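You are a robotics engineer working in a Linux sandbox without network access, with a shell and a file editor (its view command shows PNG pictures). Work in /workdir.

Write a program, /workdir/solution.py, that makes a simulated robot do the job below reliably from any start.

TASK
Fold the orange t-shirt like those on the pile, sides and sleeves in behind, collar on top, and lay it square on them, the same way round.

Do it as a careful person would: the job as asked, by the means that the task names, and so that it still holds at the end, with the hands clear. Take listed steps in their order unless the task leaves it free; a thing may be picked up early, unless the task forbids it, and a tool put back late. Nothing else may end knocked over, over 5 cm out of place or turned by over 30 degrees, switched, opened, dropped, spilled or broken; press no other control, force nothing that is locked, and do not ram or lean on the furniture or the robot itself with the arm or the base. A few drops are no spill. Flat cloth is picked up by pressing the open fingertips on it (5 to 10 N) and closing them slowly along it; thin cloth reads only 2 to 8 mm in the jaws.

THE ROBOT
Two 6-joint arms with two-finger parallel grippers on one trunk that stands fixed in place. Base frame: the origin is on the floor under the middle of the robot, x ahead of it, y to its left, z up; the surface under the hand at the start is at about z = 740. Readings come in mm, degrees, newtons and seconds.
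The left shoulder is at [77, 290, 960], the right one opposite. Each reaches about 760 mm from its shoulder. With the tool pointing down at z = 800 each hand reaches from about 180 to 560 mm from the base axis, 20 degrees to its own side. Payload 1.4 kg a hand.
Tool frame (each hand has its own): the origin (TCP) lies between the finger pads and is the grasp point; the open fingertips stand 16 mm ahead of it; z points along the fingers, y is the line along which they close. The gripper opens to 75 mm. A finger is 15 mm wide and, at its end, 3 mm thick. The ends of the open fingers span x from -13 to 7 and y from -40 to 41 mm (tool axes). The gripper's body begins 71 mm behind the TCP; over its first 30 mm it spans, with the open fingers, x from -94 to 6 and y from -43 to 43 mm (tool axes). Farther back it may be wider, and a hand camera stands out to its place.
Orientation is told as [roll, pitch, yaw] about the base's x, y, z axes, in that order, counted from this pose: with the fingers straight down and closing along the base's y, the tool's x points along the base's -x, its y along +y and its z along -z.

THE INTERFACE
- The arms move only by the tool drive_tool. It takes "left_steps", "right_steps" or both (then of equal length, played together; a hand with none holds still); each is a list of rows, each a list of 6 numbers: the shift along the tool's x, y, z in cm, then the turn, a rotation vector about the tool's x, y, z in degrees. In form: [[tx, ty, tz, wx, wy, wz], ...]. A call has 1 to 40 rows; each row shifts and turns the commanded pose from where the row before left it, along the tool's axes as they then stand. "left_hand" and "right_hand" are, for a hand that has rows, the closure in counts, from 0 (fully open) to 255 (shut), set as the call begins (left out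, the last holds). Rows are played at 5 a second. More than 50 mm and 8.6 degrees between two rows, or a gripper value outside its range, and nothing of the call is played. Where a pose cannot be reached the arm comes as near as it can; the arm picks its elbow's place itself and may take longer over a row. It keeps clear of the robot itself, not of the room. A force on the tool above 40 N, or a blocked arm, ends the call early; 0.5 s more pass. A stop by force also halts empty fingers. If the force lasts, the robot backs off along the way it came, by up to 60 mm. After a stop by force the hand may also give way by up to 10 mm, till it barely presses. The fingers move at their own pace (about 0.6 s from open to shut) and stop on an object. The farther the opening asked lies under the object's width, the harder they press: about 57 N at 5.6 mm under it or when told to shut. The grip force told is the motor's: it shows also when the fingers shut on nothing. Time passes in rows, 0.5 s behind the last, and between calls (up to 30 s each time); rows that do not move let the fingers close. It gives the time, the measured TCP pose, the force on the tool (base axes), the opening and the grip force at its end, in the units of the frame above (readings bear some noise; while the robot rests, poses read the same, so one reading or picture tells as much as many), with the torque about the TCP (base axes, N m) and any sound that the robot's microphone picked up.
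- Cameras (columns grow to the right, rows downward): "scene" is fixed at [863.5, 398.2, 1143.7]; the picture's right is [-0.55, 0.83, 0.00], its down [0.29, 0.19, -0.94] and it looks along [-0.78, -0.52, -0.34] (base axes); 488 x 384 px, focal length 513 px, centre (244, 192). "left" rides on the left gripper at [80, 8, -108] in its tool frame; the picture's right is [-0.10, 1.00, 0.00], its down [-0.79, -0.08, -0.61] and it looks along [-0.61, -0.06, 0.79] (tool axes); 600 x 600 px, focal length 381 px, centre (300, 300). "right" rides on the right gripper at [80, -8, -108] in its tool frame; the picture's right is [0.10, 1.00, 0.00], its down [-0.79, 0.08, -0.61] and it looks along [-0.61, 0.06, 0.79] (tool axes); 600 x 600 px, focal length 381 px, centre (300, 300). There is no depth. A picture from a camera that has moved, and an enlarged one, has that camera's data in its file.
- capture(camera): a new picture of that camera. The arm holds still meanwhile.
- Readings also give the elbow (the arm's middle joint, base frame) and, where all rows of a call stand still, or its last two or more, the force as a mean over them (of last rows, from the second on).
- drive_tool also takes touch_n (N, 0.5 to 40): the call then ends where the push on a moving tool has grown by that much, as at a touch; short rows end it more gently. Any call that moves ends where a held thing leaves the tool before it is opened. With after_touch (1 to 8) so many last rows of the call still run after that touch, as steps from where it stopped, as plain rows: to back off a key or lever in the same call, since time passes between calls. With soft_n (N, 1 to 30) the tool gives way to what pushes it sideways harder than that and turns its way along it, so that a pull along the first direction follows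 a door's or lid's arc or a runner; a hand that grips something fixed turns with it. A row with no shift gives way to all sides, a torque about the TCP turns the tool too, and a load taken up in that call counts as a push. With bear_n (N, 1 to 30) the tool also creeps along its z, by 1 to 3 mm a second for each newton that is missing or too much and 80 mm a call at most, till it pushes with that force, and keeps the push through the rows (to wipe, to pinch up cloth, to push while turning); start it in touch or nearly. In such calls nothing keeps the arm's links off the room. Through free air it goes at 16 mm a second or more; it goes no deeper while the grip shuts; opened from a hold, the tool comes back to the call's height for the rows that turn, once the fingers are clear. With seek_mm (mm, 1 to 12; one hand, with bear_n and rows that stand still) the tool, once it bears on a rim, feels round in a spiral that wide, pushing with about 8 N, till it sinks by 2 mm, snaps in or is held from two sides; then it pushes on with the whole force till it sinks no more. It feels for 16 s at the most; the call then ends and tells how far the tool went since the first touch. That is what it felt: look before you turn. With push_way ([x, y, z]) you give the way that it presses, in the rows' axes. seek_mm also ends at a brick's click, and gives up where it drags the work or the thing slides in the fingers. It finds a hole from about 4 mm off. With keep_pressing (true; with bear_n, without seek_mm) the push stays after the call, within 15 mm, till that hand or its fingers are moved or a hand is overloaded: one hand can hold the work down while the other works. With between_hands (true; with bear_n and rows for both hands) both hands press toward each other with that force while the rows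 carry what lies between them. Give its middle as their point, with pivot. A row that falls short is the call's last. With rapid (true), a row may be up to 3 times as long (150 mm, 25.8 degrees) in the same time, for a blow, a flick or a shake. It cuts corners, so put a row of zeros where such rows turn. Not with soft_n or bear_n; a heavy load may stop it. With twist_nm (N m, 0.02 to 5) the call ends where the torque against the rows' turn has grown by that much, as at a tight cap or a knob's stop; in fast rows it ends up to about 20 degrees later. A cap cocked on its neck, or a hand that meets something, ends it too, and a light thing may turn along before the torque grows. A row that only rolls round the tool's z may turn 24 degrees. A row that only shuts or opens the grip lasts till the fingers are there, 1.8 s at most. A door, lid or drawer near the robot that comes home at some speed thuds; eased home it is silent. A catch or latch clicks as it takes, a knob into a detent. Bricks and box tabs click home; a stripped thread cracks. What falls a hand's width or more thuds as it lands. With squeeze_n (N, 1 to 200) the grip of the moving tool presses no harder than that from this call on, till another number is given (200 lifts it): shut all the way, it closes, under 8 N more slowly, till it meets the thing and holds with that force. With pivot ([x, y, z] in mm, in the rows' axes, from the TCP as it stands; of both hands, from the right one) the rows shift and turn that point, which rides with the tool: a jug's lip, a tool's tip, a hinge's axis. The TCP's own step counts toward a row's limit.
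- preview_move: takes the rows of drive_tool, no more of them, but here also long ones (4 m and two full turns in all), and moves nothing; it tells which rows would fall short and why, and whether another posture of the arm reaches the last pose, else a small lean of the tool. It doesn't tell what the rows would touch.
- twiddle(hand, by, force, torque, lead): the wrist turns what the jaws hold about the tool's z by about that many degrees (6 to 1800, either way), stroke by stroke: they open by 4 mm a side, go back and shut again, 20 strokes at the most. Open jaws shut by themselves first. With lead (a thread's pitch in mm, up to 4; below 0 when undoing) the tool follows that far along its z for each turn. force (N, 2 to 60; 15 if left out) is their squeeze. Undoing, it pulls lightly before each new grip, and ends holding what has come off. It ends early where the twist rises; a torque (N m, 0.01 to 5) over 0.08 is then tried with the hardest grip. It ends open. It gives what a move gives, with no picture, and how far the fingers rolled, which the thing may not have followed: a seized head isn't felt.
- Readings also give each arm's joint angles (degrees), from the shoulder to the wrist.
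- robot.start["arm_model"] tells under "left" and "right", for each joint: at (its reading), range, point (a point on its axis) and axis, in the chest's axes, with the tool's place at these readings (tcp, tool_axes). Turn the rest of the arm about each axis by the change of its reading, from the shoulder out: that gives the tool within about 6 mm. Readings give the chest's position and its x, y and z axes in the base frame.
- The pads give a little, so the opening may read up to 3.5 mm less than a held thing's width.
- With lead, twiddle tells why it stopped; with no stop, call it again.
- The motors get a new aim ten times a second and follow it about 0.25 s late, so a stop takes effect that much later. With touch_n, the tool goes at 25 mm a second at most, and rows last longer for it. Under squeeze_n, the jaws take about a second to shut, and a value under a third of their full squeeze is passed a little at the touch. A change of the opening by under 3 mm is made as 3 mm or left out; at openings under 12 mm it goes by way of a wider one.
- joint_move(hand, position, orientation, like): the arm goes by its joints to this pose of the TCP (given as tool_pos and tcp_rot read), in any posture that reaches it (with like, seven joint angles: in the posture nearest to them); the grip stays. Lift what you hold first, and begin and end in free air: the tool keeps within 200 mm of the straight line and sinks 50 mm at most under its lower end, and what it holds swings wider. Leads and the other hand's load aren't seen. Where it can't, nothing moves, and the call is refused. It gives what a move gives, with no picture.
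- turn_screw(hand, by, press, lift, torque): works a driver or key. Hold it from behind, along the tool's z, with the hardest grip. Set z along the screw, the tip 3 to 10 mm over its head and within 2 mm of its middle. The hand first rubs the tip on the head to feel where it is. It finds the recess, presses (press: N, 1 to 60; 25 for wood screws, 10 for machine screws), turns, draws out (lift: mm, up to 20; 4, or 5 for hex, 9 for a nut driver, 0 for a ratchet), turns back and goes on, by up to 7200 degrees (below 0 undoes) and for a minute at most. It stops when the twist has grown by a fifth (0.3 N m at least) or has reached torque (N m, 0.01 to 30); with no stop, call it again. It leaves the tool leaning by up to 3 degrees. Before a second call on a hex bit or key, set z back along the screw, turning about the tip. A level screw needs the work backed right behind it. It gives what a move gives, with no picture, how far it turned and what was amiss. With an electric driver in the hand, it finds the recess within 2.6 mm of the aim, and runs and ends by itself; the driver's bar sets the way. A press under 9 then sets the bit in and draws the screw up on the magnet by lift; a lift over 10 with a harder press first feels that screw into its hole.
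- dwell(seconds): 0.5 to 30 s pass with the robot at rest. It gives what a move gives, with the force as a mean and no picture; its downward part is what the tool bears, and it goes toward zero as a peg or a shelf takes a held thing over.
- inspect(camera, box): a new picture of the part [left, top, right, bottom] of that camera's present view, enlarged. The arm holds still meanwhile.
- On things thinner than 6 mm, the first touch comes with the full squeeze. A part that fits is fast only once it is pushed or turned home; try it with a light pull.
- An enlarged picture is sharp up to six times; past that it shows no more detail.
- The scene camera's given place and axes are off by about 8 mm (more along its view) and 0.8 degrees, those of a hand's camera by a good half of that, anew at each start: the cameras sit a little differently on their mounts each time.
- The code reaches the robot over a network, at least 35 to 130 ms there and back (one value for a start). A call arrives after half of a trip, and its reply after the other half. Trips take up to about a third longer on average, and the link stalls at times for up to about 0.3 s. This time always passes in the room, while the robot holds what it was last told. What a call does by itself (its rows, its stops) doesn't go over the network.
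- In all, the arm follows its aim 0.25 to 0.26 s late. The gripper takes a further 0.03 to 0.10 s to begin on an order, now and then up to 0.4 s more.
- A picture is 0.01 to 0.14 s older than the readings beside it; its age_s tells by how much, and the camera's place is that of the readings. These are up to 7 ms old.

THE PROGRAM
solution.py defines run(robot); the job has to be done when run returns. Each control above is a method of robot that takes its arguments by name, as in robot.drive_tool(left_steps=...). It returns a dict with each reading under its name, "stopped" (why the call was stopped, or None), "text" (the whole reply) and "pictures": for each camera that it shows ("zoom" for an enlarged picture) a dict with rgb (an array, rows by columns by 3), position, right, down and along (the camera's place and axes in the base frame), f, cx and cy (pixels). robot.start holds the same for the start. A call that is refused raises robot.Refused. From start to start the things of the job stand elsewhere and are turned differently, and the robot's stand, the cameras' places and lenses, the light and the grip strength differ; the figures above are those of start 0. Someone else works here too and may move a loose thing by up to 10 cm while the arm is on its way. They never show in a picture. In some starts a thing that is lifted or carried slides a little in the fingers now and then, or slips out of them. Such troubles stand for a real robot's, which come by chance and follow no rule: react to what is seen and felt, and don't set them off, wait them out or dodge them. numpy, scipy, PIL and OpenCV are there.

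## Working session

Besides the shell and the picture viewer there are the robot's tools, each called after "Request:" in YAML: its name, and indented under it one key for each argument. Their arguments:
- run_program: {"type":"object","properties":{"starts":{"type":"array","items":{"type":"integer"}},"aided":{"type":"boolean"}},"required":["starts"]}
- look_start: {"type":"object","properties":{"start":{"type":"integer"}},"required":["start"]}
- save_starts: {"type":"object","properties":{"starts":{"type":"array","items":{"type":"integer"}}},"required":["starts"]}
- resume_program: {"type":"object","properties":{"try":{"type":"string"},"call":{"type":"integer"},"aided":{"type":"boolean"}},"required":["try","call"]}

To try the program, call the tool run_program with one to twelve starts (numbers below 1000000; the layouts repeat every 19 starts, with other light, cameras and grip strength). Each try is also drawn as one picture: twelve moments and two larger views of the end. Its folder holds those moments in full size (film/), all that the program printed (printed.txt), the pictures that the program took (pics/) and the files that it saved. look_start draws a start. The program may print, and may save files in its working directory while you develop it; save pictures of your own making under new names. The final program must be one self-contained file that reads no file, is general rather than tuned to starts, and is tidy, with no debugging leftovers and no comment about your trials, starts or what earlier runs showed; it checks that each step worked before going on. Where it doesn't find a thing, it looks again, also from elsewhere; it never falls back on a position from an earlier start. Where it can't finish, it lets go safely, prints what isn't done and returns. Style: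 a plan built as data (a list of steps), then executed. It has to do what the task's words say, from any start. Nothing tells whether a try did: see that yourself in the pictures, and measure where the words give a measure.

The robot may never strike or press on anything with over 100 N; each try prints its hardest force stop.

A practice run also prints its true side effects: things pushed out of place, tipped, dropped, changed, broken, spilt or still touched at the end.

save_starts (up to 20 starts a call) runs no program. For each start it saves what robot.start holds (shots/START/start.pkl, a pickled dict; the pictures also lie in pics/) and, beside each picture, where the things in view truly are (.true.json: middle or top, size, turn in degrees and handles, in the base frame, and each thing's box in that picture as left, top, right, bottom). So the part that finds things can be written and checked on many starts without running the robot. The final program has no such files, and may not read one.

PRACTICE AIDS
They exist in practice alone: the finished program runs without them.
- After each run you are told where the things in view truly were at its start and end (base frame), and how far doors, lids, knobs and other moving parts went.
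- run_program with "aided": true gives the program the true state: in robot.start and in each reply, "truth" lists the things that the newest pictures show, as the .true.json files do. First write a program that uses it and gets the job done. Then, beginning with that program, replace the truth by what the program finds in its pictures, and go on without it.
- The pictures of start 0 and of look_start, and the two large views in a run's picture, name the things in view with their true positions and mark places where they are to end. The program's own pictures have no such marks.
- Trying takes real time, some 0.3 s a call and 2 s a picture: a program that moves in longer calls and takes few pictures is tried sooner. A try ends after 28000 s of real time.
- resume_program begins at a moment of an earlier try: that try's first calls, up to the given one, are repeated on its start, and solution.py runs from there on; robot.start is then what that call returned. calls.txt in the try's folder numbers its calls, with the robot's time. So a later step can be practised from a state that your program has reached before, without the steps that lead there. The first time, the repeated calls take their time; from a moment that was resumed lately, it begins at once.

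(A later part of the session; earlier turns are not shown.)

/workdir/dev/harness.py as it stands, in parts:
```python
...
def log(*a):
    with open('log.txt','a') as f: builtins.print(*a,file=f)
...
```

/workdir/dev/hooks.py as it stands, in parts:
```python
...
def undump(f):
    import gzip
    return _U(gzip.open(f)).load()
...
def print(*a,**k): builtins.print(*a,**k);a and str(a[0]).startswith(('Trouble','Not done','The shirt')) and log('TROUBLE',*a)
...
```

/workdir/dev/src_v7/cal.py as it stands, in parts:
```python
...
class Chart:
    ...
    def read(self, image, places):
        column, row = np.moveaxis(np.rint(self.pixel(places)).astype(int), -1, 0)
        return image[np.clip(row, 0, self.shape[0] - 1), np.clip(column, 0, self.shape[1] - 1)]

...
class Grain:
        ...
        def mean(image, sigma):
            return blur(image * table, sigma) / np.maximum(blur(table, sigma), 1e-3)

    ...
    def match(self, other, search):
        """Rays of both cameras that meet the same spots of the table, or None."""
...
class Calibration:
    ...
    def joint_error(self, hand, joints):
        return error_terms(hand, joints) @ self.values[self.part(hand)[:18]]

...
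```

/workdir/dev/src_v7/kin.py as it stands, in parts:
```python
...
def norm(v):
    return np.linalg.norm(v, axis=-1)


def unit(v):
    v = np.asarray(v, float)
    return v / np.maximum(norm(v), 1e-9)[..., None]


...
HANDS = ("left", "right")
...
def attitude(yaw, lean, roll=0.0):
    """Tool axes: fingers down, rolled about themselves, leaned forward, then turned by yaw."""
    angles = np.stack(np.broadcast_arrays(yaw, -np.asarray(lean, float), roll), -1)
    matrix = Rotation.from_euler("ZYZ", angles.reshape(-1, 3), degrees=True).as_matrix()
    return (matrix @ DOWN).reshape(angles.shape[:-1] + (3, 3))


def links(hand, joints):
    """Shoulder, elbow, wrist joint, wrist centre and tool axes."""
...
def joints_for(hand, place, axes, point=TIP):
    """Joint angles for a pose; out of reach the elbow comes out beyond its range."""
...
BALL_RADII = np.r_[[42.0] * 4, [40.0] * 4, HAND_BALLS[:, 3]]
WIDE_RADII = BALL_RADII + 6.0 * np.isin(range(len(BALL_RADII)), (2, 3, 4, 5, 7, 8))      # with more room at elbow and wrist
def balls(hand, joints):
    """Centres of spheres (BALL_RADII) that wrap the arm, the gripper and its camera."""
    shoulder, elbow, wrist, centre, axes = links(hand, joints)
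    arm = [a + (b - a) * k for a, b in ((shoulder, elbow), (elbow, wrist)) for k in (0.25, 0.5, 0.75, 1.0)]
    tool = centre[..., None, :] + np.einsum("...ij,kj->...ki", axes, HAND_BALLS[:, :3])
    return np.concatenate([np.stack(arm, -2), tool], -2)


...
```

View /workdir/pics/a.png

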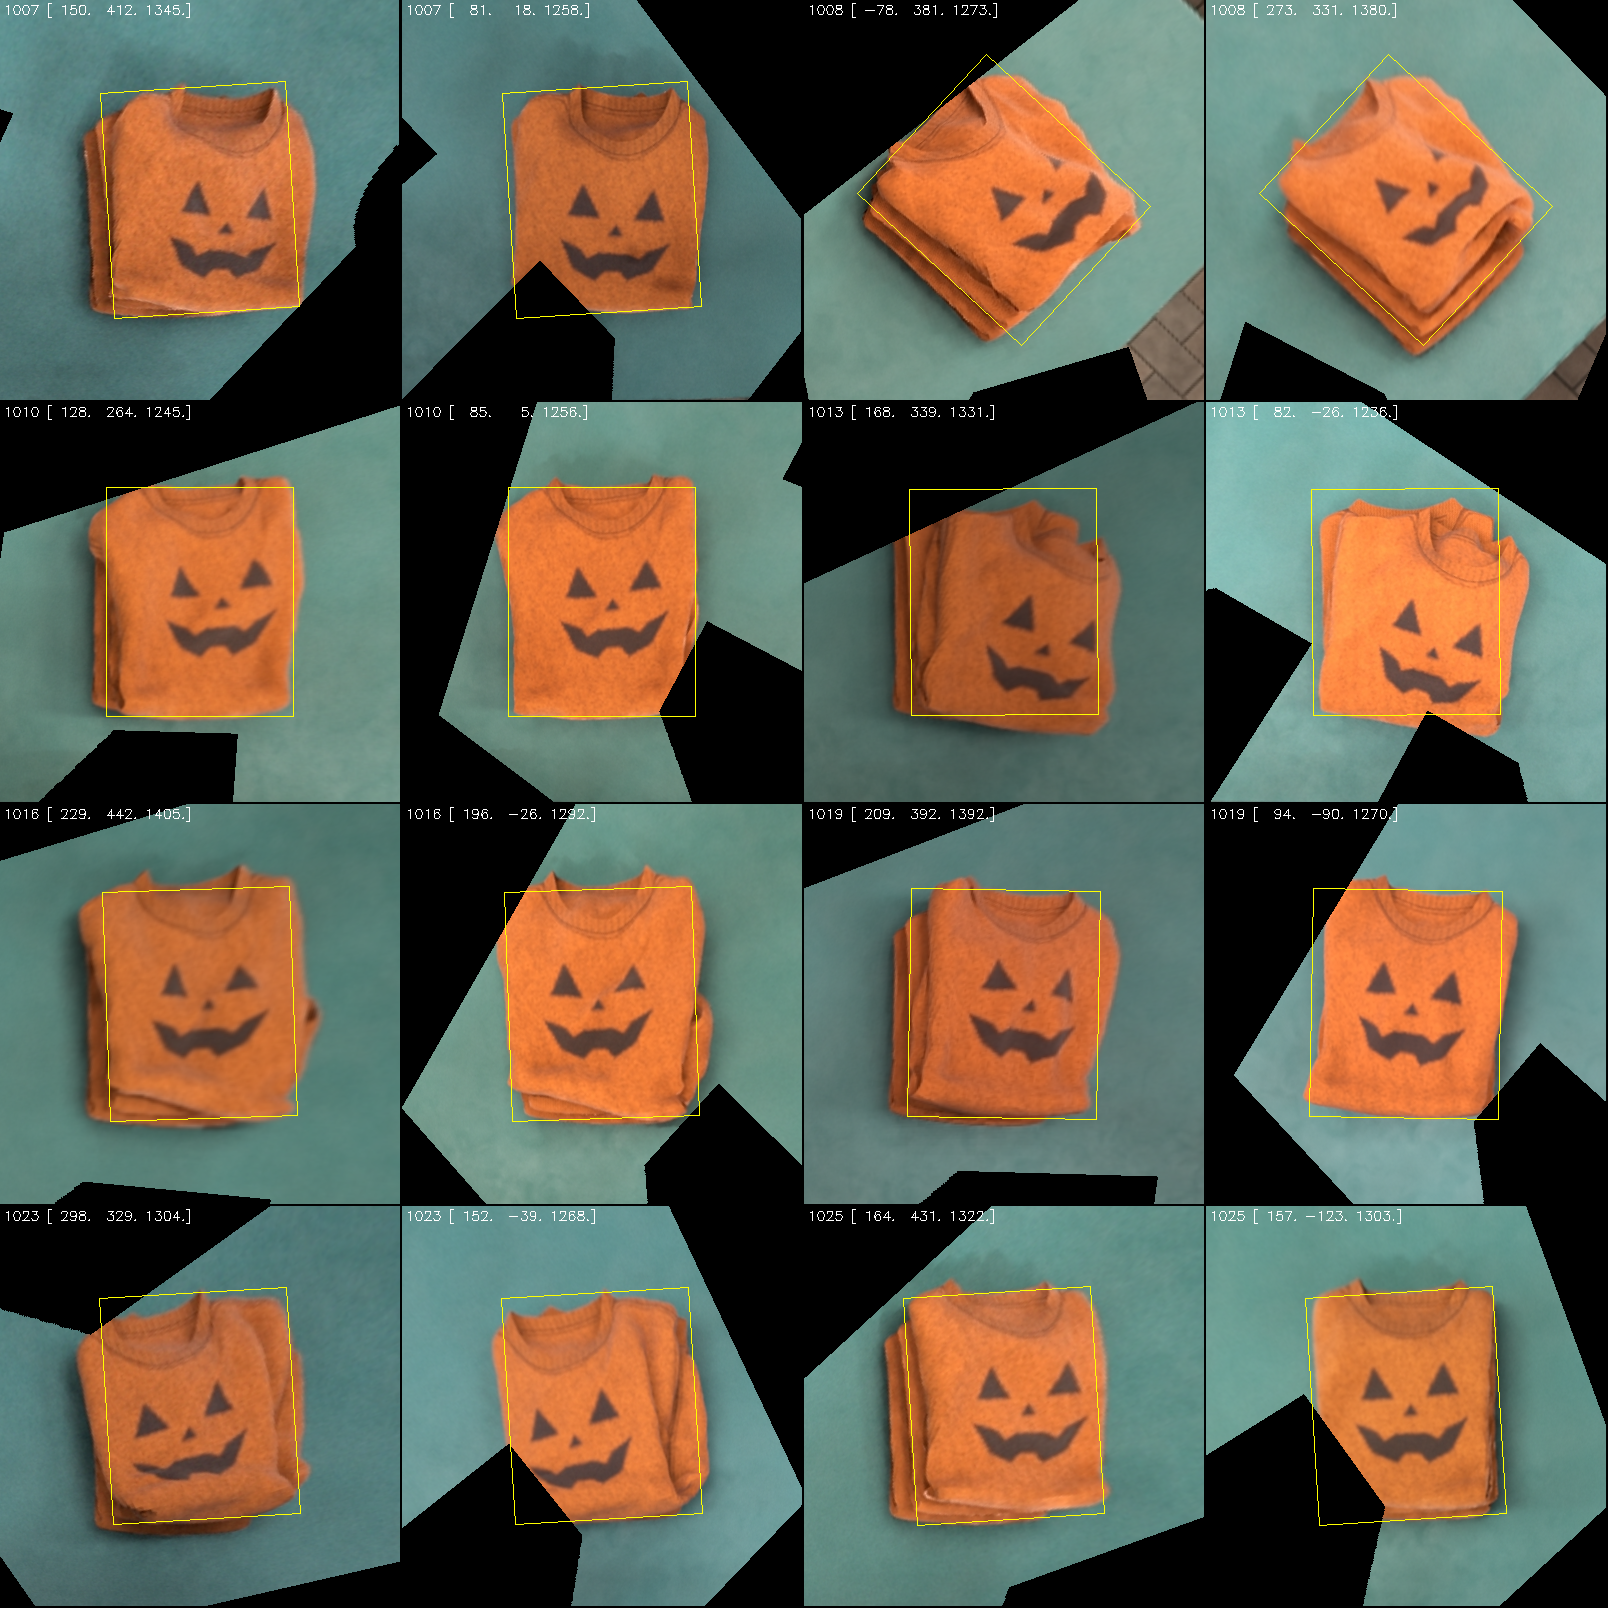

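```bash
cd /workdir; head -5 runs/034_start1007/calls.txt | cut -c1-300; cat > dev/t23.py <<'E'
import re,glob,numpy as np,sys
np.set_printoptions(precision=2,suppress=True,linewidth=200)
for d in sorted(glob.glob('/workdir/runs/034*')):
    out=[]
    for h,s in(('l',1),('r',-1)):
        R=[];prev=None
        for l in open(d+'/log.txt'):
            m=re.search(r'\| '+h+r'(\d+) \[([^\]]*)\] miss \[([^\]]*)\] F \[([^\]]*)\] w ([\d.]+)',l)
            if not m: continue
            p=np.array(m[2].split(),float);ms=np.array(m[3].split(),float);v=p[:2]-[60,300*s];r=np.hypot(*v);az=np.degrees(np.arctan2(v[1],v[0]))
            if prev is not None and float(m[5])>17 and int(m[1])>5 and p[2]>770:
                R.append((np.sign(az-prev[0])*(abs(az-prev[0])>8),np.degrees((v[0]*ms[1]-v[1]*ms[0])/r/r),r,ms[2],ms[:2]@v/r,np.sign(p[2]-prev[1])))
            prev=az,p[2]
        R=np.array(R);out.append(f"{h} az+ {R[R[:,0]>0,1].mean():5.2f}±{R[R[:,0]>0,1].std():.2f} az- {R[R[:,0]<0,1].mean():5.2f}±{R[R[:,0]<0,1].std():.2f} z up {R[R[:,5]>0,3].mean():4.1f}±{R[R[:,5]>0,3].std():.1f} down {R[R[:,5]<0,3].mean():4.1f}±{R[R[:,5]<0,3].std():.1f}")
    print(d[-4:],*out)
E
python3 dev/t23.py; for s in 1007 1008 1010 1013 1016 1019 1023 1025; do echo $s; grep -A200 "^##   and_lay" runs/034_start$s/log.txt | grep -A5 -m1 PICKED | tail -5 | sed 's/real [0-9]* sim [0-9.]*//; s/  */ /g; s/\[ /[/g'; done
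```

```text
1 4.9 s drive_tool
2 4.9 s capture
3 5.0 s capture
4 7.1 s drive_tool
5 7.2 s capture
1007 l az+ -0.03±0.25 az- -0.16±0.22 z up  0.7±2.0 down -0.7±2.8 r az+ -0.01±0.24 az-  0.07±0.14 z up  1.1±2.3 down -0.8±1.5
1008 l az+  0.19±0.36 az-  0.00±0.27 z up  1.5±4.6 down -0.7±2.6 r az+ -0.19±0.45 az- -0.19±0.38 z up  1.0±3.2 down -1.4±2.9
1009 l az+ -0.11±0.10 az- -0.06±0.15 z up -0.2±2.0 down -1.0±1.0 r az+  0.07±0.16 az- -0.13±0.21 z up  0.3±0.9 down -1.7±1.6
1010 l az+  0.00±0.16 az- -0.08±0.22 z up  0.7±1.9 down -1.0±2.0 r az+  0.13±0.15 az- -0.20±0.18 z up  1.0±2.3 down -1.7±1.9
1011 l az+ -0.11±0.19 az- -0.37±0.13 z up  0.6±1.4 down  0.1±1.4 r az+  0.20±0.16 az- -0.10±0.27 z up -0.1±2.1 down -2.4±3.0
1013 l az+  0.40±0.51 az-  0.19±0.54 z up  1.1±2.3 down  1.1±2.7 r az+  0.87±0.90 az-  0.68±1.04 z up -1.2±2.5 down -1.5±1.8
1016 l az+  0.36±0.31 az-  0.08±0.11 z up  3.8±3.9 down  2.0±3.8 r az+  0.15±0.43 az-  0.34±0.95 z up  0.9±2.4 down -1.1±1.7
1017 l az+  0.03±0.11 az-  0.07±0.12 z up  2.3±1.9 down  0.6±2.0 r az+  0.65±0.93 az-  0.43±0.80 z up  3.1±4.8 down  1.2±4.4
1019 l az+  0.02±0.23 az-  0.04±0.13 z up  1.1±2.8 down -0.5±1.3 r az+ -0.08±0.20 az- -0.17±0.12 z up  0.8±1.5 down -1.1±1.6
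1023 l az+ -0.04±0.17 az- -0.18±0.21 z up -1.5±2.0 down -1.4±1.7 r az+  0.21±0.32 az- -0.12±0.29 z up  1.3±2.1 down -0.9±1.0
1024 l az+ -0.03±0.20 az-  0.16±0.30 z up  1.1±2.0 down  0.1±1.7 r az+ -0.17±0.29 az- -0.10±0.16 z up  1.1±1.5 down -0.1±2.7
1025 l az+  0.05±0.16 az- -0.13±0.21 z up  0.8±2.0 down -0.8±2.2 r az+  0.02±0.14 az- -0.12±0.19 z up  0.4±2.2 down -2.2±2.4
1007
95 | l10 [456 164 1002 -76 67] miss [0 1 2] F [1.1 -0.8 -1.5] w 6.2 | r10 [478 59 1004 90 56] miss [5 -3 0] F [1.6 1. -0.4] w 5.9
96 | l18 [554 -279 1024 -60 85] miss [5 2 9] F [-2.2 2.7 -0.7] w 6.2 | r18 [564 -378 1029 50 56] miss [1 -10 4] F [-2.8 2.8 -0.7] w 5.9
97 | l12 [385 -289 803 -86 56] miss [-10 0 -2] F [2.6 -3.4 0.4] w 6.2 | r12 [386 -399 798 78 39] miss [-4 -1 3] F [1.3 -0.3 -0.4] w 5.9
98 | l1 [383 -287 801 -86 55] miss [-8 -2 0] F [1.4 -1.9 -0.3] w 24.2 | r1 [385 -399 798 78 39] miss [-3 0 4] F [1.4 -0.2 0.3] w 23.9
99 | l2 [376 -287 858 -87 55] miss [-1 -2 -2] F [-3.2 3. 0.3] w 24.2 | r2 [382 -403 852 78 38] miss [0 3 4] F [-0.3 -0.6 -0.6] w 23.9
1008
158 | l10 [469 217 1000 -60 57] miss [-3 -3 6] F [2.2 0.2 0.6] w 5.8 | r10 [482 98 992 91 66] miss [13 -8 14] F [2.2 1.4 0.4] w 5.0
159 | l18 [737 -96 1039 -38 97] miss [-13 -9 -1] F [-3.1 1. -0.8] w 5.8 | r18 [801 -162 1020 37 103] miss [9 -25 18] F [-6.8 0.5 0. ] w 4.8
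161 | l5 [741 -94 887 -32 85] miss [-15 -8 19] F [-0.2 0. -1.2] w 5.6 | r5 [803 -164 883 44 83] miss [10 -18 23] F [-5.1 0.3 0.1] w 4.6 rapid=True
162 | l6 [714 -130 827 -43 83] miss [-37 -25 -24] F [0.3 0.3 0.1] w 5.4 | r6 [765 -210 798 48 65] miss [-1 -26 4] F [0.8 0.9 -1.1] w 4.6 left hand out of reach, approached as far as the arm can: row 5 (row 5: the arm is stretched; short by 9.0 mm and 3.0 degrees)
163 | l1 [690 -143 806 -54 77] miss [-13 -12 -4] F [5.1 -4.3 0. ] w 5.4 | r1 [758 -229 799 47 61] miss [6 -7 3] F [-4. 1.3 0.9] w 4.6
1010
85 | l10 [450 176 1001 -76 67] miss [1 2 4] F [-0.1 -1.7 -1.6] w 6.2 | r10 [472 90 1000 -75 -61] miss [3 -6 6] F [2.9 2.7 -0.5] w 5.6
86 | l16 [543 -222 1032 -76 79] miss [3 4 3] F [-3.3 2.9 -1. ] w 6.2 | r16 [544 -310 1034 -119 -45] miss [3 -5 1] F [3.1 -0.9 0.2] w 5.6
87 | l11 [365 -219 807 -90 45] miss [-3 2 -4] F [-0.1 2.3 0.9] w 6.2 | r11 [363 -314 804 -90 -30] miss [-1 0 -1] F [1.9 -0.8 1.6] w 5.6
88 | l1 [364 -219 807 -90 44] miss [-2 2 -4] F [-1.1 1.5 0.2] w 24.1 | r1 [362 -315 804 -90 -30] miss [0 1 -1] F [1.1 -0.4 -0.4] w 24.6
89 | l2 [361 -216 847 -90 43] miss [1 -2 11] F [-0.8 2.9 -0.8] w 24.1 | r2 [364 -316 856 -90 -30] miss [-1 2 2] F [-0.3 -0.3 -1.7] w 24.6
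1013
106 | l10 [443 179 1000 -76 66] miss [2 5 5] F [0.4 -2.1 -0.9] w 6.5 | r10 [461 71 1004 105 67] miss [10 9 1] F [3.5 2.8 -0.1] w 7.6
107 | l14 [544 -159 1028 -73 75] miss [1 6 6] F [-4.6 1.7 -0.6] w 6.5 | r14 [536 -269 1034 61 55] miss [9 9 0] F [3.2 -0.2 2. ] w 7.3
108 | l10 [365 -158 801 -89 45] miss [-5 4 1] F [-0.8 1.7 1.9] w 6.5 | r10 [350 -271 803 90 45] miss [11 9 -1] F [2.5 0.1 -0.3] w 7.3
109 | l1 [363 -156 799 -89 44] miss [-3 2 3] F [-0.8 0.8 0.7] w 24.4 | r1 [350 -272 803 91 45] miss [11 10 -1] F [0.5 0.3 -0.4] w 24.4
110 | l2 [364 -153 844 -89 43] miss [-4 -2 13] F [0.1 0.7 -1.4] w 24.4 | r2 [351 -276 858 90 44] miss [11 15 -1] F [0.1 -0.6 -0.3] w 24.4
1016
103 | l10 [461 168 996 -75 66] miss [1 3 10] F [-1.1 -1.5 -1.1] w 6.3 | r10 [472 67 997 -75 -61] miss [16 5 9] F [2.3 1.2 -0.5] w 6.3
104 | l19 [593 -252 1027 -68 86] miss [-1 3 8] F [-3.6 2.7 -0.5] w 5.9 | r19 [581 -352 1030 -117 -61] miss [15 2 5] F [-3.1 3.9 -1.3] w 5.2
105 | l14 [431 -262 805 -87 57] miss [-23 6 -2] F [1.2 -1.5 1.6] w 6.3 | r14 [398 -362 803 -88 -30] miss [13 5 0] F [2.8 -0.3 -0.9] w 5.2
106 | l1 [426 -259 801 -87 56] miss [-18 4 2] F [0.5 -0.1 1.3] w 24.1 | r1 [398 -363 803 -88 -30] miss [13 6 0] F [1.5 -0.5 0. ] w 24.1
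107 | l2 [419 -255 844 -87 55] miss [-11 0 14] F [-1.5 2.7 0.1] w 24.1 | r2 [394 -366 855 -88 -30] miss [17 9 3] F [-1.1 0.7 -0.9] w 24.1
1019
109 | l10 [443 169 999 -77 67] miss [1 2 3] F [-0.4 -2.1 -1. ] w 6.2 | r10 [464 74 996 -76 -62] miss [4 -5 6] F [0.7 1.5 -0.1] w 5.2
110 | l15 [550 -169 1028 -77 79] miss [6 1 4] F [-3.4 1.1 -1. ] w 6.2 | r15 [552 -265 1030 -120 -45] miss [2 -7 2] F [0.8 0.8 -0.3] w 5.2
111 | l11 [375 -165 808 -91 45] miss [-4 0 -8] F [0.2 0.1 0.7] w 6.2 | r11 [371 -265 802 -91 -30] miss [-1 -3 -2] F [1.3 -0.5 0.7] w 5.2
112 | l1 [375 -165 808 -91 45] miss [-4 0 -8] F [-0.2 0.5 0.7] w 24.2 | r1 [369 -265 802 -91 -30] miss [1 -4 -2] F [1.4 -0.1 -0.1] w 24.2
113 | l2 [372 -162 847 -91 44] miss [0 -3 8] F [-0.4 0.4 -0.8] w 24.2 | r2 [367 -267 853 -91 -30] miss [3 -1 2] F [-0.5 -0.9 -0.5] w 24.2
1023
137 | l10 [469 200 999 -76 67] miss [3 3 4] F [-2. -2. -2.] w 7.0 | r10 [499 93 997 90 67] miss [3 -3 5] F [1.4 1.6 0.1] w 6.0
138 | l15 [609 -174 1034 -65 75] miss [3 2 -2] F [2.6 -2.6 0.7] w 7.0 | r15 [619 -281 1026 49 67] miss [1 -8 6] F [2.5 -0.1 0.1] w 6.0
139 | l12 [433 -186 805 -87 44] miss [-4 2 -5] F [-2.3 3.2 0.1] w 7.0 | r12 [437 -299 800 93 44] miss [-1 -1 0] F [1.9 -0.1 -0.3] w 5.7
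140 | l1 [434 -186 805 -87 44] miss [-5 2 -5] F [-1. 0.8 0.2] w 23.9 | r1 [435 -299 799 93 44] miss [1 -2 1] F [0.5 -0.1 0.2] w 23.7
141 | l2 [430 -180 845 -87 43] miss [-1 -3 10] F [-2.4 2.6 -0.8] w 23.9 | r2 [438 -301 856 93 38] miss [-2 0 -1] F [-0.3 1.4 -0.8] w 23.7
1025
88 | l10 [476 193 995 -78 67] miss [1 1 7] F [-0.2 -2.6 -1.9] w 5.4 | r10 [500 80 998 89 56] miss [3 -5 4] F [0. 1. -2.] w 6.2
89 | l17 [607 -228 1024 -65 85] miss [6 4 6] F [-4.1 3.4 -0.4] w 5.1 | r17 [619 -333 1028 50 68] miss [1 -13 2] F [3.5 0.1 1. ] w 6.2
90 | l13 [437 -238 804 -86 56] miss [-8 4 -6] F [0.7 -0.8 1. ] w 5.1 | r13 [439 -353 800 93 32] miss [-2 -3 -2] F [3.1 -0.1 -0.6] w 6.2
91 | l1 [436 -237 801 -86 56] miss [-6 2 -3] F [1.3 -1. 0.3] w 24.0 | r1 [438 -355 800 93 31] miss [-1 -2 -2] F [0.7 -0.2 0. ] w 24.0
92 | l2 [430 -232 844 -87 55] miss [0 -2 9] F [-0.9 1.9 -1.1] w 24.0 | r2 [436 -357 853 93 31] miss [1 1 0] F [-2.4 0.3 -1.4] w 24.0
```

```bash
cd /workdir; for s in 1013 1016 1017 1008; do echo == $s; python3 - <<E
import re
o=[]
for l in open('runs/034_start$s/log.txt'):
    if l.startswith('##'): o.append('\n'+l[4:11])
    m=re.match(r'(\d+) real',l)
    if m:
        x=re.findall(r'\| ([lr])(\d+) \[[^\]]*\] miss \[([^\]]*)\] F \[[^\]]*\] w ([\d.]+)',l)
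        rest=re.sub(r'.* w [\d.]+','',l).strip()
        if all(float(w)>17 and int(n)>7 for h,n,ms,w in x): o.append(m[1]+':'+'/'.join(','.join(ms.split()) for h,n,ms,w in x))
        if rest: o.append('<<'+m[1]+' '+rest[:150]+'>>')
print(*o)
E
done; grep -h "joints allow" -r runs/034*/printed.txt | head -3
```

```text
== 1013

 survey 1:2,1,1/1,-1,-1 7:-2,-1,2/1,1,0 
 find_s 13:1,-2,2/0,-1,0 
 spread 16:1,0,-2/0,0,0 27:-2,1,1/0,-2,0 
 spread 33:0,1,-4/0,3,-5 49:-2,0,-3/-4,0,-3 
 spread 52:2,0,0/1,2,-3 64:0,1,1/1,-1,-3 67:0,1,-3/-1,1,0 
 first_ 70:-1,1,0/-2,1,-2 79:1,-1,-3/-4,-1,0 
 second 82:0,2,2/-1,0,-3 <<88 right hand out of reach, approached as far as the arm can: row 1 (row 1: the arm can't take that pose from this posture; short by 0.0 mm and 3.0 degre>> 90:3,5,0/9,11,-3 
 and_la 93:-2,5,3/11,10,-1 96:3,0,2/8,15,-3 111:2,8,3/8,15,2 
 find_s 120:1,9,2/6,11,1 126:-5,0,4/8,12,-3 134:3,4,5/8,15,-2
== 1016

 survey 1:0,-1,0/0,-1,-1 7:0,0,1/-1,-2,1 
 find_s 
 spread 16:1,0,0/-1,0,-2 27:0,0,0/1,-1,1 
 spread 30:0,0,0/-4,-2,-4 46:1,0,0/-1,0,0 
 spread 49:-1,-1,-1/2,-1,-1 60:-1,-1,3/0,0,1 
 first_ 63:-1,0,0/0,0,-1 71:0,0,-1/0,0,3 
 second 74:0,-2,0/-1,0,-1 <<80 right hand out of reach, approached as far as the arm can: row 1 (row 1: the arm can't take that pose from this posture; short by 0.0 mm and 4.0 degre>> 82:2,5,6/14,7,4 
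 and_la 85:1,3,11/11,7,-2 88:0,1,4/19,9,2 108:-1,3,3/12,7,-3 
 find_s 111:-2,5,8/14,8,5 117:0,2,9/15,7,-3 120:-1,4,10/13,8,0 
 spread
== 1017

 survey 1:2,-1,1/1,-1,1 7:0,-1,0/1,0,1 
 find_s 16:-2,2,2/0,2,1 
 spread 19:3,0,1/0,1,-4 30:1,-1,2/0,1,-1 
 spread 33:0,0,-1/2,2,0 44:2,0,1/0,1,1 
 spread 47:3,-1,0/0,0,-2 59:1,-1,3/0,-1,0 
 spread 62:2,0,0/-1,0,-1 73:1,0,4/-1,0,1 
 first_ 76:-1,1,-2/-1,-2,-1 77:0,1,-3/1,2,3 89:0,0,-1/0,0,3 
 spread 92:1,0,-1/0,2,-1 107:0,0,2/0,1,0 
 spread 110:0,0,0/3,1,0 <<119 right hand out of reach, approached as far as the arm can: row 1 (row 1: the arm can't take that pose from this posture; short by 0.0 mm and 3.0 degre>> 121:-2,2,5/-6,15,13 124:-2,2,6/0,18,11 
 first_ 127:-3,-1,2/-3,20,9 135:-1,1,5/-3,14,12
== 1008

 survey 1:1,0,0/1,0,-1 7:-3,-2,-3/1,0,-3 
 find_s 
 spread 16:0,-3,-3/1,-2,-3 28:0,1,-1/-1,1,-1 
 spread 31:1,1,1/-2,1,-3 45:-2,1,-1/1,2,1 
 spread 51:3,0,-1/-2,0,-2 62:0,2,-1/1,1,0 65:0,1,-2/1,0,0 
 spread 68:1,-1,-1/0,0,-3 79:-1,0,-1/1,0,-2 
 spread 82:0,0,-3/0,-3,-6 93:0,1,-1/2,1,1 
 spread 99:0,-1,-2/-2,-3,-4 110:0,1,-2/0,0,0 113:2,-2,2/2,-2,0 
 first_ 116:0,1,-1/0,0,-2 <<121 right hand out of reach, approached as far as the arm can: row 34 (row 34: the arm would meet the other arm; short by 20.0 mm and 2.0 degrees)>> <<122 right hand out of reach, approached as far as the arm can: row 1 (row 1: the arm would meet the other arm; short by 36.0 mm and 7.0 degrees)>> 126:3,-1,10/-2,-6,3 
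 second 129:-16,-9,-6/14,1,0 137:1,-3,9/3,-6,8 
 and_la 140:1,-5,10/-9,-9,7 143:-13,-3,4/13,-1,7 <<161 rapid=True>> <<162 left hand out of reach, approached as far as the arm can: row 5 (row 5: the arm is stretched; short by 9.0 mm and 3.0 degrees)>> 166:4,10,0/-9,-4,-4
```

```bash
cd /workdir; for a in "1013 87" "1016 79" "1017 118" "1008 121"; do set -- $a; echo == $1; grep -h -B0 -A2 "^$2 real" runs/034_start$1/log.txt | sed 's/real [0-9]* sim [0-9.]*//; s/  */ /g; s/\[ /[/g'; awk -v n=$2 '/^CARRY/{b=""} /^    \[/{b=b"\n"$0} $1==n&&$2=="real"{print b;exit}' runs/034_start$1/log.txt | sed 's/  */ /g'; done; grep -h "joint_move" runs/*/log.txt | head -5 | cut -c1-300; echo; grep -h -o "\(left\|right\) hand out of reach.*" runs/03[1-4]*/log.txt runs/02[67]*/log.txt | sed 's/approached as far as the arm can//' | cut -c1-170
```

```text
== 1013
87 | l15 [665 113 747 -1 42] miss [10 3 6] F [-1.4 -0.2 1. ] w 3.1 | r15 [287 22 749 0 -13] miss [-9 -11 0] F [3. 3.1 1.4] w 2.9
88 | l1 [672 112 749 -1 43] miss [3 5 4] F [0.4 -0.2 0.5] w 20.2 | r1 [291 26 748 0 -12] miss [-12 -14 1] F [0.1 0. 0.5] w 19.9 right hand out of reach, approached as far as the arm can: row 1 (row 1: the arm can't take that pose from this posture; short by 0.0 mm and 3.0 degrees)
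89 | l4 [673 118 803 1 44] miss [2 -1 5] F [-1.6 1.3 0. ] w 20.2 | r4 [269 -4 806 15 -1] miss [10 16 -2] F [1.9 1.8 -0.2] w 19.9

 [652 115 739 0 38] [300 20 739 15 0]
 [654 160 845 2 38] [279 46 815 17 0]
 [629 276 939 7 38] [251 122 882 22 16]
 [631 271 920 7 38] [251 118 869 22 8]
 [654 194 837 3 38] [264 64 809 3 -15]
 [675 117 753 0 44] [279 12 749 0 -15]
== 1016
79 | l13 [689 111 754 0 43] miss [7 5 0] F [-6.1 0.5 1.8] w 4.4 | r13 [309 12 752 16 4] miss [-17 -9 -1] F [4.7 2. -0.2] w 3.0
80 | l1 [693 111 756 0 44] miss [3 5 -1] F [-3. 0.8 0.5] w 20.4 | r1 [313 13 752 15 5] miss [-20 -11 -1] F [0.3 0.2 -0.1] w 20.0 right hand out of reach, approached as far as the arm can: row 1 (row 1: the arm can't take that pose from this posture; short by 0.0 mm and 4.0 degrees)
81 | l2 [702 116 814 1 46] miss [-6 0 -4] F [-4.3 1. -0.3] w 20.4 | r2 [274 -10 804 16 -1] miss [18 13 2] F [0.8 0.3 -0.8] w 20.0

 [685 114 741 1 44] [326 12 741 16 0]
 [686 159 847 3 44] [304 37 817 18 0]
 [660 275 940 8 44] [275 113 884 23 16]
 [663 270 921 8 44] [275 110 870 23 16]
 [686 193 838 4 44] [290 56 811 19 0]
 [696 116 755 1 44] [293 3 751 16 0]
== 1017
118 | l23 [694 212 762 -7 43] miss [5 15 1] F [-0.2 -1.5 -0.4] w 2.7 | r23 [664 -129 764 -3 38] miss [3 -12 -1] F [-3.8 0.4 0.5] w 3.0
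119 | l1 [698 222 763 -5 44] miss [2 5 0] F [-2.3 0.2 0.3] w 29.7 | r1 [664 -122 768 -3 38] miss [3 -19 -5] F [-1.1 -0.3 0.1] w 30.0 right hand out of reach, approached as far as the arm can: row 1 (row 1: the arm can't take that pose from this posture; short by 0.0 mm and 3.0 degrees)
120 | l2 [701 229 815 -5 44] miss [-2 -2 4] F [-3.4 -0.2 1.7] w 29.7 | r2 [670 -162 806 -6 38] miss [-3 21 12] F [-2.3 -0.6 0.3] w 30.0

 [464 216 741 0 0] [ 464 -123 741 0 8]
 [464 216 891 0 8] [ 464 -123 891 0 16]
 [ 430 215 1206 0 55] [ 430 -105 1206 0 55]
== 1008
121 | l39 [684 175 863 15 51] miss [-22 107 -109] F [-4.4 0.9 -0.1] w 3.0 | r39 [317 62 882 31 18] miss [-43 109 -128] F [0.8 -2. -0.6] w 3.5 right hand out of reach, approached as far as the arm can: row 34 (row 34: the arm would meet the other arm; short by 20.0 mm and 2.0 degrees)
122 | l5 [680 201 832 16 46] miss [-18 81 -78] F [-2.4 -0.7 -0.4] w 3.0 | r5 [317 67 877 32 18] miss [-43 105 -123] F [1.7 -0.7 -0.2] w 3.5 right hand out of reach, approached as far as the arm can: row 1 (row 1: the arm would meet the other arm; short by 36.0 mm and 7.0 degrees)
123 | l4 [661 277 749 16 36] miss [1 5 5] F [-0.8 -1.7 3.4] w 3.0 | r4 [282 172 765 59 25] miss [-7 0 -10] F [3.3 -0.7 -0.1] w 3.5

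 [497 329 741 79 8] [427 -27 741 79 8]
 [539 335 841 64 24] [463 -49 841 79 16]
 [ 588 326 1106 49 67] [ 512 -59 1106 64 55]
 [ 727 -60 1106 -20 96] [ 340 -171 1106 31 31]
 [ 737 -57 1066 -20 96] [ 349 -168 1066 31 24]
 [702 139 911 16 62] [316 29 911 31 16]
 [682 211 833 16 44] [295 100 833 46 16]
 [662 282 754 16 38] [274 171 754 61 24]
33 joint_move 67.7 [368.0, 222.5, 1106.1] {'hand': 'left', 'position': [368.1, 222.9, 1106.6], 'orientation': [-16.900000000000006, 40.400000000000006, 88.2]}
34 joint_move 68.4 [389.8, -107.0, 1187.9] {'hand': 'right', 'position': [390.0, -107.6, 1188.1], 'orientation': [17.000000000000018, 44.900000000000006, -81.69999999999999]}

left hand out of reach, : row 9 (row 9: the arm would meet the other arm; short by 22.0 mm and 5.0 degrees) right hand out of reach, approached as far as the arm can: row
left hand out of reach, : row 1 (row 1: the arm would meet the other arm; short by 19.0 mm and 5.0 degrees) right hand out of reach, approached as far as the arm can: row
right hand out of reach, : row 4 (row 4: the arm would meet the other arm; short by 13.0 mm and 3.0 degrees) stops so far: 1
right hand out of reach, : row 1 (row 1: the arm would meet the other arm; short by 17.0 mm and 2.0 degrees) stops so far: 1
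right hand out of reach, : row 1 (row 1: the arm can't take that pose from this posture; short by 0.0 mm and 3.0 degrees)
right hand out of reach, : row 2 (row 2: the arm would meet the other arm; short by 4.0 mm and 3.0 degrees)
right hand out of reach, : row 2 (row 2: the arm would meet the other arm; short by 4.0 mm and 4.0 degrees)
left hand out of reach, : row 1 (row 1: the arm would meet the other arm; short by 4.0 mm and 4.0 degrees) right hand out of reach, approached as far as the arm can: row 
right hand out of reach, : row 1 (row 1: the arm would meet the other arm; short by 11.0 mm and 7.0 degrees)
left hand out of reach, : row 2 (row 2: the arm would meet the other arm; short by 11.0 mm and 0.0 degrees) right hand out of reach, approached as far as the arm can: row
left hand out of reach, : row 1 (row 1: the arm would meet the other arm; short by 27.0 mm and 1.0 degrees) stops so far: 1
left hand out of reach, : row 1 (row 1: the arm would meet the other arm; short by 42.0 mm and 1.0 degrees) stops so far: 1
left hand out of reach, : row 3 (row 3: the arm would meet the other arm; short by 14.0 mm and 4.0 degrees)
left hand out of reach, : row 1 (row 1: the arm would meet the other arm; short by 20.0 mm and 6.0 degrees)
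left hand out of reach, : row 1 (row 1: the arm would meet the other arm; short by 16.0 mm and 5.0 degrees)
left hand out of reach, : row 17 (row 17: the arm would meet the other arm; short by 8.0 mm and 1.0 degrees)
right hand out of reach, : row 8 (row 8: the arm would meet the other arm; short by 14.0 mm and 3.0 degrees)
right hand out of reach, : row 10 (row 10: the arm would meet the other arm; short by 25.0 mm and 6.0 degrees)
right hand out of reach, : row 1 (row 1: the arm would meet the other arm; short by 24.0 mm and 5.0 degrees)
right hand out of reach, : row 1 (row 1: the arm would meet the other arm; short by 26.0 mm and 6.0 degrees)
right hand out of reach, : row 14 (row 14: joint 4 at its end (1 is at the shoulder); short by 22.0 mm and 2.0 degrees)
right hand out of reach, : row 34 (row 34: the arm would meet the other arm; short by 20.0 mm and 2.0 degrees)
right hand out of reach, : row 1 (row 1: the arm would meet the other arm; short by 36.0 mm and 7.0 degrees)
left hand out of reach, : row 5 (row 5: the arm is stretched; short by 9.0 mm and 3.0 degrees)
right hand out of reach, : row 1 (row 1: the arm can't take that pose from this posture; short by 0.0 mm and 3.0 degrees)
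right hand out of reach, : row 1 (row 1: the arm can't take that pose from this posture; short by 0.0 mm and 4.0 degrees)
right hand out of reach, : row 1 (row 1: the arm can't take that pose from this posture; short by 0.0 mm and 3.0 degrees)
right hand out of reach, : row 2 (row 2: the arm would meet the other arm; short by 3.0 mm and 0.0 degrees)
right hand out of reach, : row 1 (row 1: the arm is stretched; short by 0.0 mm and 4.0 degrees)
right hand out of reach, : row 5 (row 5: the arm would meet the other arm; short by 25.0 mm and 5.0 degrees)
right hand out of reach, : row 1 (row 1: the arm would meet the other arm; short by 16.0 mm and 3.0 degrees)
left hand out of reach, : row 1 (row 1: the arm can't take that pose from this posture; short by 0.0 mm and 3.0 degrees)
left hand out of reach, : row 2 (row 2: the arm would meet the other arm; short by 5.0 mm and 1.0 degrees)
right hand out of reach, : row 1 (row 1: the arm would meet the other arm; short by 25.0 mm and 0.0 degrees) stops so far: 1
right hand out of reach, : row 1 (row 1: the arm would meet the other arm; short by 39.0 mm and 1.0 degrees) stops so far: 1
right hand out of reach, : row 7 (row 7: the arm would meet the other arm; short by 16.0 mm and 2.0 degrees)
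right hand out of reach, : row 6 (row 6: the arm would meet the other arm; short by 14.0 mm and 2.0 degrees)
left hand out of reach, : row 40 (row 40: the arm would meet the other arm; short by 12.0 mm and 3.0 degrees)
left hand out of reach, : row 6 (row 6: the arm would meet the other arm; short by 19.0 mm and 3.0 degrees)
left hand out of reach, : row 3 (row 3: the arm would meet the other arm; short by 23.0 mm and 2.0 degrees)
left hand out of reach, : row 1 (row 1: the arm can't take that pose from this posture; short by 0.0 mm and 3.0 degrees)
```

```bash
cd /workdir; cat > dev/t24.py <<'E'
import re,glob
exec(open('/workdir/dev/fake.py').read().split("if __name__")[0])
rows=[]
for f in sorted(glob.glob('/workdir/runs/0[23]*/log.txt')):
    for l in open(f):
        x=re.findall(r'\| ([lr])\d+ \[([^\]]*)\] miss',l)
        if len(x)!=2: continue
        q={h:joints_for(h,(p:=np.array(v.split(),float))[:3],attitude(p[3],p[4])) for h,(_,v) in zip(HANDS,x)}
        a,b=(balls(h,q[h]) for h in HANDS);g=norm(a[:,None]-b)-WIDE_RADII[:,None]-WIDE_RADII;k=np.unravel_index(g.argmin(),g.shape)
        rows.append((g.min(),tuple(map(int,k)),'other arm' in l,f[14:-8],l.split()[0]))
for r in rows:
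    if r[2]: print(round(r[0]),r[1],r[3],r[4],'| lowest ok for pair',sorted(round(s[0]) for s in rows if s[1]==r[1] and not s[2])[:6])
E
python3 dev/t24.py
```

```text
62 (4, 7) 023_start2 21 | lowest ok for pair [40, 41, 44, 44, 44, 45]
41 (8, 5) 024_start9 80 | lowest ok for pair [42, 61, 141]
50 (8, 4) 024_start9 88 | lowest ok for pair [35, 39, 43, 45, 49, 57]
59 (7, 4) 024_start9 89 | lowest ok for pair [38, 38, 42, 43, 44, 44]
54 (7, 3) 024_start9 93 | lowest ok for pair [55, 59]
62 (14, 5) 024_start9 94 | lowest ok for pair []
65 (14, 5) 024_start9 95 | lowest ok for pair []
54 (3, 7) 026_start21 81 | lowest ok for pair [42, 45, 46, 46, 47, 48]
69 (4, 8) 026_start24 171 | lowest ok for pair [49, 57, 62, 63, 63, 64]
67 (3, 8) 026_start24 172 | lowest ok for pair [43]
53 (2, 8) 026_start31 134 | lowest ok for pair [51, 52, 53, 55, 57, 60]
51 (2, 8) 026_start31 135 | lowest ok for pair [51, 52, 53, 55, 57, 60]
53 (2, 8) 026_start31 137 | lowest ok for pair [51, 52, 53, 55, 57, 60]
61 (2, 8) 026_start31 138 | lowest ok for pair [51, 52, 53, 55, 57, 60]
73 (3, 8) 026_start36 125 | lowest ok for pair [43]
63 (2, 8) 027_start39 82 | lowest ok for pair [51, 52, 53, 55, 57, 60]
63 (4, 8) 027_start39 129 | lowest ok for pair [49, 57, 62, 63, 63, 64]
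60 (8, 4) 027_start43 50 | lowest ok for pair [35, 39, 43, 45, 49, 57]
58 (8, 4) 027_start46 100 | lowest ok for pair [35, 39, 43, 45, 49, 57]
8 (7, 12) 029_start1 13 | lowest ok for pair [50, 56, 77, 119, 139, 145]
35 (8, 12) 031_start42 13 | lowest ok for pair [8, 9, 15, 15, 16, 22]
34 (8, 12) 031_start42 14 | lowest ok for pair [8, 9, 15, 15, 16, 22]
66 (2, 8) 031_start42 24 | lowest ok for pair [51, 52, 53, 55, 57, 60]
68 (3, 8) 031_start42 25 | lowest ok for pair [43]
58 (8, 4) 031_start54 171 | lowest ok for pair [35, 39, 43, 45, 49, 57]
54 (8, 4) 031_start54 172 | lowest ok for pair [35, 39, 43, 45, 49, 57]
54 (8, 4) 031_start54 173 | lowest ok for pair [35, 39, 43, 45, 49, 57]
59 (8, 4) 031_start54 174 | lowest ok for pair [35, 39, 43, 45, 49, 57]
42 (8, 4) 031_start54 177 | lowest ok for pair [35, 39, 43, 45, 49, 57]
37 (8, 4) 031_start54 179 | lowest ok for pair [35, 39, 43, 45, 49, 57]
45 (8, 4) 031_start54 181 | lowest ok for pair [35, 39, 43, 45, 49, 57]
49 (8, 4) 031_start54 182 | lowest ok for pair [35, 39, 43, 45, 49, 57]
14 (10, 14) 031_start58 16 | lowest ok for pair [64, 65, 74, 75, 88]
21 (11, 14) 031_start58 17 | lowest ok for pair [9, 10, 52, 58, 68, 75]
26 (8, 14) 031_start58 18 | lowest ok for pair [-2, 14, 15, 15, 21, 28]
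35 (4, 8) 031_start58 98 | lowest ok for pair [49, 57, 62, 63, 63, 64]
66 (2, 8) 031_start58 103 | lowest ok for pair [51, 52, 53, 55, 57, 60]
52 (4, 7) 031_start61 90 | lowest ok for pair [40, 41, 44, 44, 44, 45]
55 (4, 8) 031_start61 91 | lowest ok for pair [49, 57, 62, 63, 63, 64]
61 (4, 7) 031_start61 92 | lowest ok for pair [40, 41, 44, 44, 44, 45]
72 (4, 8) 034_start1008 121 | lowest ok for pair [49, 57, 62, 63, 63, 64]
83 (4, 8) 034_start1008 122 | lowest ok for pair [49, 57, 62, 63, 63, 64]
```

```bash
cd /workdir; cat > dev/t24.py <<'E'
import re,glob
exec(open('/workdir/dev/fake.py').read().split("if __name")[0])
def balls2(hand,joints,K):
    s,e,w,c,ax=links(hand,joints);b=balls(hand,joints)
    n=unit(np.cross(e-s,w-e));d=unit(w-e);corner=e+60*(d*math.sin(math.radians(13.76))+np.cross(d,n)*math.cos(math.radians(13.76)))
    b[4:8]=[corner+(w-corner)*k for k in K];return b
D=[]
for f in sorted(glob.glob('/workdir/runs/0[23]*/log.txt')):
    st=sorted(glob.glob(f[:-7]+'state_*'))
    try: cal=undump(st[min(1,len(st)-1)])[0].rig.calibration
    except Exception as e: continue
    for l in open(f):
        x=re.findall(r'\| ([lr])\d+ \[([^\]]*)\] miss',l)
        if len(x)!=2: continue
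        if all(float(w)>73 for w in re.findall(r' w ([\d.]+)',l)): continue
        q={h:joints_for(h,(p:=np.array(v.split(),float))[:3],attitude(p[3],p[4])) for h,(_,v) in zip(HANDS,x)}
        D.append(({h:j-cal.joint_error(h,j) for h,j in q.items()},q,'other arm' in l,f[14:-8],l.split()[0]))
for name,fn in(('old',balls),('corner',lambda h,j:balls2(h,j,(0.1,0.4,0.7,1)))):
  for raw in(0,1):
    rows=[]
    for d in D:
        a,b=(fn(h,d[1-raw][h]) for h in HANDS);g=norm(a[:,None]-b)-BALL_RADII[:,None]-BALL_RADII;k=np.unravel_index(g.argmin(),g.shape)
        rows.append((round(g.min()),tuple(sorted(map(int,k))),d[2]))
    print(name,'raw' if raw else 'true',len(rows))
    for k in sorted({r[1] for r in rows if r[0]<60 or r[2]}): print('   ',k,'met',sorted(r[0] for r in rows if r[1]==k and r[2]),'ok',sorted(r[0] for r in rows if r[1]==k and not r[2])[:8])
E
python3 dev/t24.py
```

```text
old true 4492
    (1, 19) met [] ok [53, 55, 62, 66, 68, 70, 72, 74]
    (2, 7) met [] ok [35, 39, 46, 48, 56, 57, 59, 59]
    (2, 8) met [63, 65, 65, 73, 75, 78, 78] ok [63, 64, 65, 67, 69, 72, 75, 75]
    (2, 13) met [79] ok []
    (2, 19) met [] ok [45, 70, 77, 79, 87, 87, 90, 92]
    (3, 7) met [66, 66] ok [54, 57, 58, 58, 59, 60, 61, 61]
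    (3, 8) met [79, 80] ok [55]
    (4, 7) met [64, 71, 73, 74] ok [50, 50, 52, 53, 54, 55, 56, 56]
    (4, 8) met [47, 49, 54, 57, 61, 62, 66, 66, 67, 70, 70, 71, 72, 75, 81, 84] ok [47, 51, 55, 57, 61, 61, 69, 69]
    (4, 13) met [90] ok [203, 211]
    (5, 7) met [] ok [53, 55, 56, 57, 58, 59, 59, 59]
    (5, 8) met [53] ok [54, 67, 72, 73, 74, 75, 75, 76]
    (5, 14) met [68, 71] ok []
    (5, 19) met [] ok [52, 73, 76, 89, 134, 162, 164, 164]
    (6, 19) met [] ok [51, 53, 115]
    (8, 12) met [] ok [40]
    (10, 14) met [14, 27] ok [64, 65, 74, 89, 102, 113]
    (10, 19) met [] ok [57, 60, 60, 61, 61, 61, 61, 65]
    (11, 12) met [] ok [38, 41, 49, 52, 54, 54, 55, 55]
    (11, 14) met [21] ok [57, 58, 58, 59, 59, 60, 60, 60]
    (11, 16) met [] ok [44]
    (11, 17) met [] ok [53, 56, 56]
    (12, 13) met [] ok [48, 48, 52, 53, 53, 56, 57, 58]
    (12, 19) met [] ok [55, 123, 184, 185, 190, 192]
    (13, 14) met [] ok [36, 48, 49, 50, 51, 53, 55, 55]
    (13, 19) met [] ok [9, 29, 62, 62, 62, 63, 63, 65]
    (14, 19) met [] ok [59, 62, 62, 64, 64, 66, 66, 67]
    (15, 17) met [] ok [55, 59, 60, 60, 60, 61, 69, 82]
old raw 4492
    (1, 7) met [] ok [48, 49, 55, 60, 63, 64, 68]
    (1, 19) met [] ok [56, 56, 62, 63, 65, 67, 71, 72]
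    (2, 7) met [] ok [58, 58, 59, 59, 59, 59, 59, 60]
    (2, 8) met [65, 66, 67, 68, 71, 76, 78] ok [59, 61, 62, 64, 66, 69, 71, 71]
    (2, 19) met [] ok [41, 66, 75, 77, 83, 87, 88, 90]
    (3, 7) met [61] ok [55, 57, 58, 59, 61, 63, 64, 66]
    (3, 8) met [77, 90] ok []
    (4, 7) met [66, 69, 79] ok [48, 51, 52, 53, 53, 54, 54, 55]
    (4, 8) met [42, 52, 58, 58, 60, 63, 64, 65, 68, 69, 70, 70, 72, 74, 75, 78, 78, 78] ok [51, 51, 53, 54, 56, 57, 59, 59]
    (4, 13) met [86] ok [188, 195, 200, 206]
    (5, 7) met [] ok [50, 53, 54, 55, 56, 56, 56, 56]
    (5, 8) met [49] ok [50, 69, 70, 73, 74, 77, 77, 77]
    (5, 14) met [61, 64, 72] ok []
    (5, 19) met [] ok [47, 69, 77, 81, 87, 160, 162, 162]
    (6, 7) met [] ok [54, 54, 61, 67, 69, 69, 71, 72]
    (6, 19) met [] ok [44, 46, 115]
    (8, 12) met [] ok [38]
    (10, 14) met [4] ok [61, 68, 91, 102]
    (10, 19) met [] ok [56, 56, 62, 73, 88, 89, 104, 110]
    (11, 12) met [] ok [34, 40, 41, 49, 49, 50, 53, 54]
    (11, 14) met [10, 18] ok [41, 41, 42, 43, 50, 51, 51, 52]
    (11, 16) met [] ok [48]
    (11, 17) met [] ok [53, 55, 59, 145]
    (12, 13) met [] ok [48, 49, 51, 52, 53, 55, 55, 55]
    (12, 19) met [] ok [49, 71, 140, 172, 173, 177, 180]
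    (13, 14) met [] ok [46, 47, 49, 51, 52, 53, 54, 55]
    (13, 19) met [] ok [11, 34, 45, 48, 49, 54, 54, 55]
    (14, 19) met [] ok [49, 53, 54, 55, 56, 59, 61, 62]
    (15, 17) met [] ok [56, 56, 60, 60, 62, 65, 76, 84]
corner true 4492
    (1, 19) met [] ok [53, 55, 62, 66, 68, 70, 72, 73]
    (2, 7) met [] ok [35, 39, 46, 48, 56, 57, 59, 59]
    (2, 8) met [63, 65, 65, 73, 75, 78, 78] ok [63, 64, 65, 67, 69, 70, 72, 75]
    (2, 13) met [79] ok []
    (2, 19) met [] ok [45, 70, 77, 79, 87, 87, 90, 92]
    (3, 7) met [66, 66, 68, 70, 74] ok [54, 54, 55, 57, 58, 58, 59, 59]
    (3, 8) met [61, 69, 77, 79, 79, 80, 80, 81, 86, 102] ok [55, 68, 73, 77]
    (4, 7) met [70, 80, 86] ok [69, 72, 77, 81, 84, 85, 86, 90]
    (5, 7) met [55] ok [56, 59, 62, 62, 63, 63, 64, 65]
    (5, 8) met [86, 96] ok [97]
    (6, 14) met [79] ok [93, 101]
    (8, 12) met [] ok [40]
    (10, 14) met [14, 27] ok [64, 65, 74, 89, 102, 113]
    (10, 19) met [68, 70, 79, 80] ok [57, 60, 60, 61, 61, 61, 61, 65]
    (11, 12) met [] ok [38, 41, 49, 52, 54, 54, 55, 55]
    (11, 14) met [21] ok [57, 58, 58, 59, 59, 60, 60, 60]
    (11, 16) met [] ok [44]
    (11, 17) met [] ok [53, 56, 56]
    (12, 13) met [] ok [48, 48, 52, 53, 53, 56, 57, 58]
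    (12, 14) met [77] ok [71, 72, 73, 74, 74, 76, 77, 77]
    (12, 19) met [] ok [52, 55, 56, 58, 123, 184, 185, 190]
    (13, 14) met [] ok [36, 48, 49, 50, 51, 53, 55, 55]
    (13, 19) met [] ok [9, 29, 62, 62, 62, 63, 63, 65]
    (14, 19) met [] ok [59, 62, 62, 64, 64, 66, 66, 67]
    (15, 17) met [] ok [55, 59, 60, 60, 60, 61, 69, 82]
    (17, 19) met [74] ok [69]
corner raw 4492
    (1, 7) met [] ok [48, 49, 55, 60, 63, 64, 68]
    (1, 19) met [] ok [56, 56, 62, 63, 65, 67, 71, 72]
    (2, 7) met [] ok [58, 58, 59, 59, 59, 59, 59, 60]
    (2, 8) met [65, 66, 67, 68, 71, 76, 78] ok [59, 61, 62, 64, 66, 69, 71, 71]
    (2, 19) met [] ok [41, 66, 75, 77, 83, 87, 88, 90]
    (3, 7) met [61, 64, 69] ok [55, 56, 56, 57, 58, 59, 60, 60]
    (3, 8) met [66, 67, 72, 72, 73, 76, 76, 77, 78, 79, 79, 79, 79, 81, 81, 84, 90, 98] ok [65, 68, 71, 74]
    (4, 7) met [72, 85] ok [70, 72, 80, 82, 82, 86, 88, 103]
    (5, 7) met [51] ok [52, 57, 58, 62, 62, 62, 62, 62]
    (5, 8) met [59, 81, 89] ok [91, 96]
    (6, 7) met [] ok [54, 55, 60, 63, 64, 64, 64, 68]
    (6, 14) met [74] ok [88, 97]
    (8, 12) met [] ok [38]
    (8, 14) met [81] ok [75, 76, 94, 94, 95]
    (10, 14) met [4] ok [61, 68, 91, 102]
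    (10, 19) met [] ok [56, 56, 62, 73, 88, 89, 104, 110]
    (11, 12) met [] ok [34, 40, 41, 49, 49, 50, 53, 54]
    (11, 14) met [10, 18] ok [41, 41, 42, 43, 50, 51, 51, 52]
    (11, 16) met [] ok [48]
    (11, 17) met [] ok [53, 55, 59, 145]
    (12, 13) met [] ok [48, 49, 51, 52, 53, 55, 55, 55]
    (12, 19) met [] ok [47, 49, 50, 53, 71, 140, 172, 173]
    (13, 14) met [] ok [46, 47, 49, 51, 52, 53, 54, 55]
    (13, 19) met [] ok [11, 34, 45, 48, 49, 54, 54, 55]
    (14, 19) met [] ok [49, 53, 54, 55, 56, 59, 61, 62]
    (15, 17) met [] ok [56, 56, 60, 60, 62, 65, 76, 84]
```

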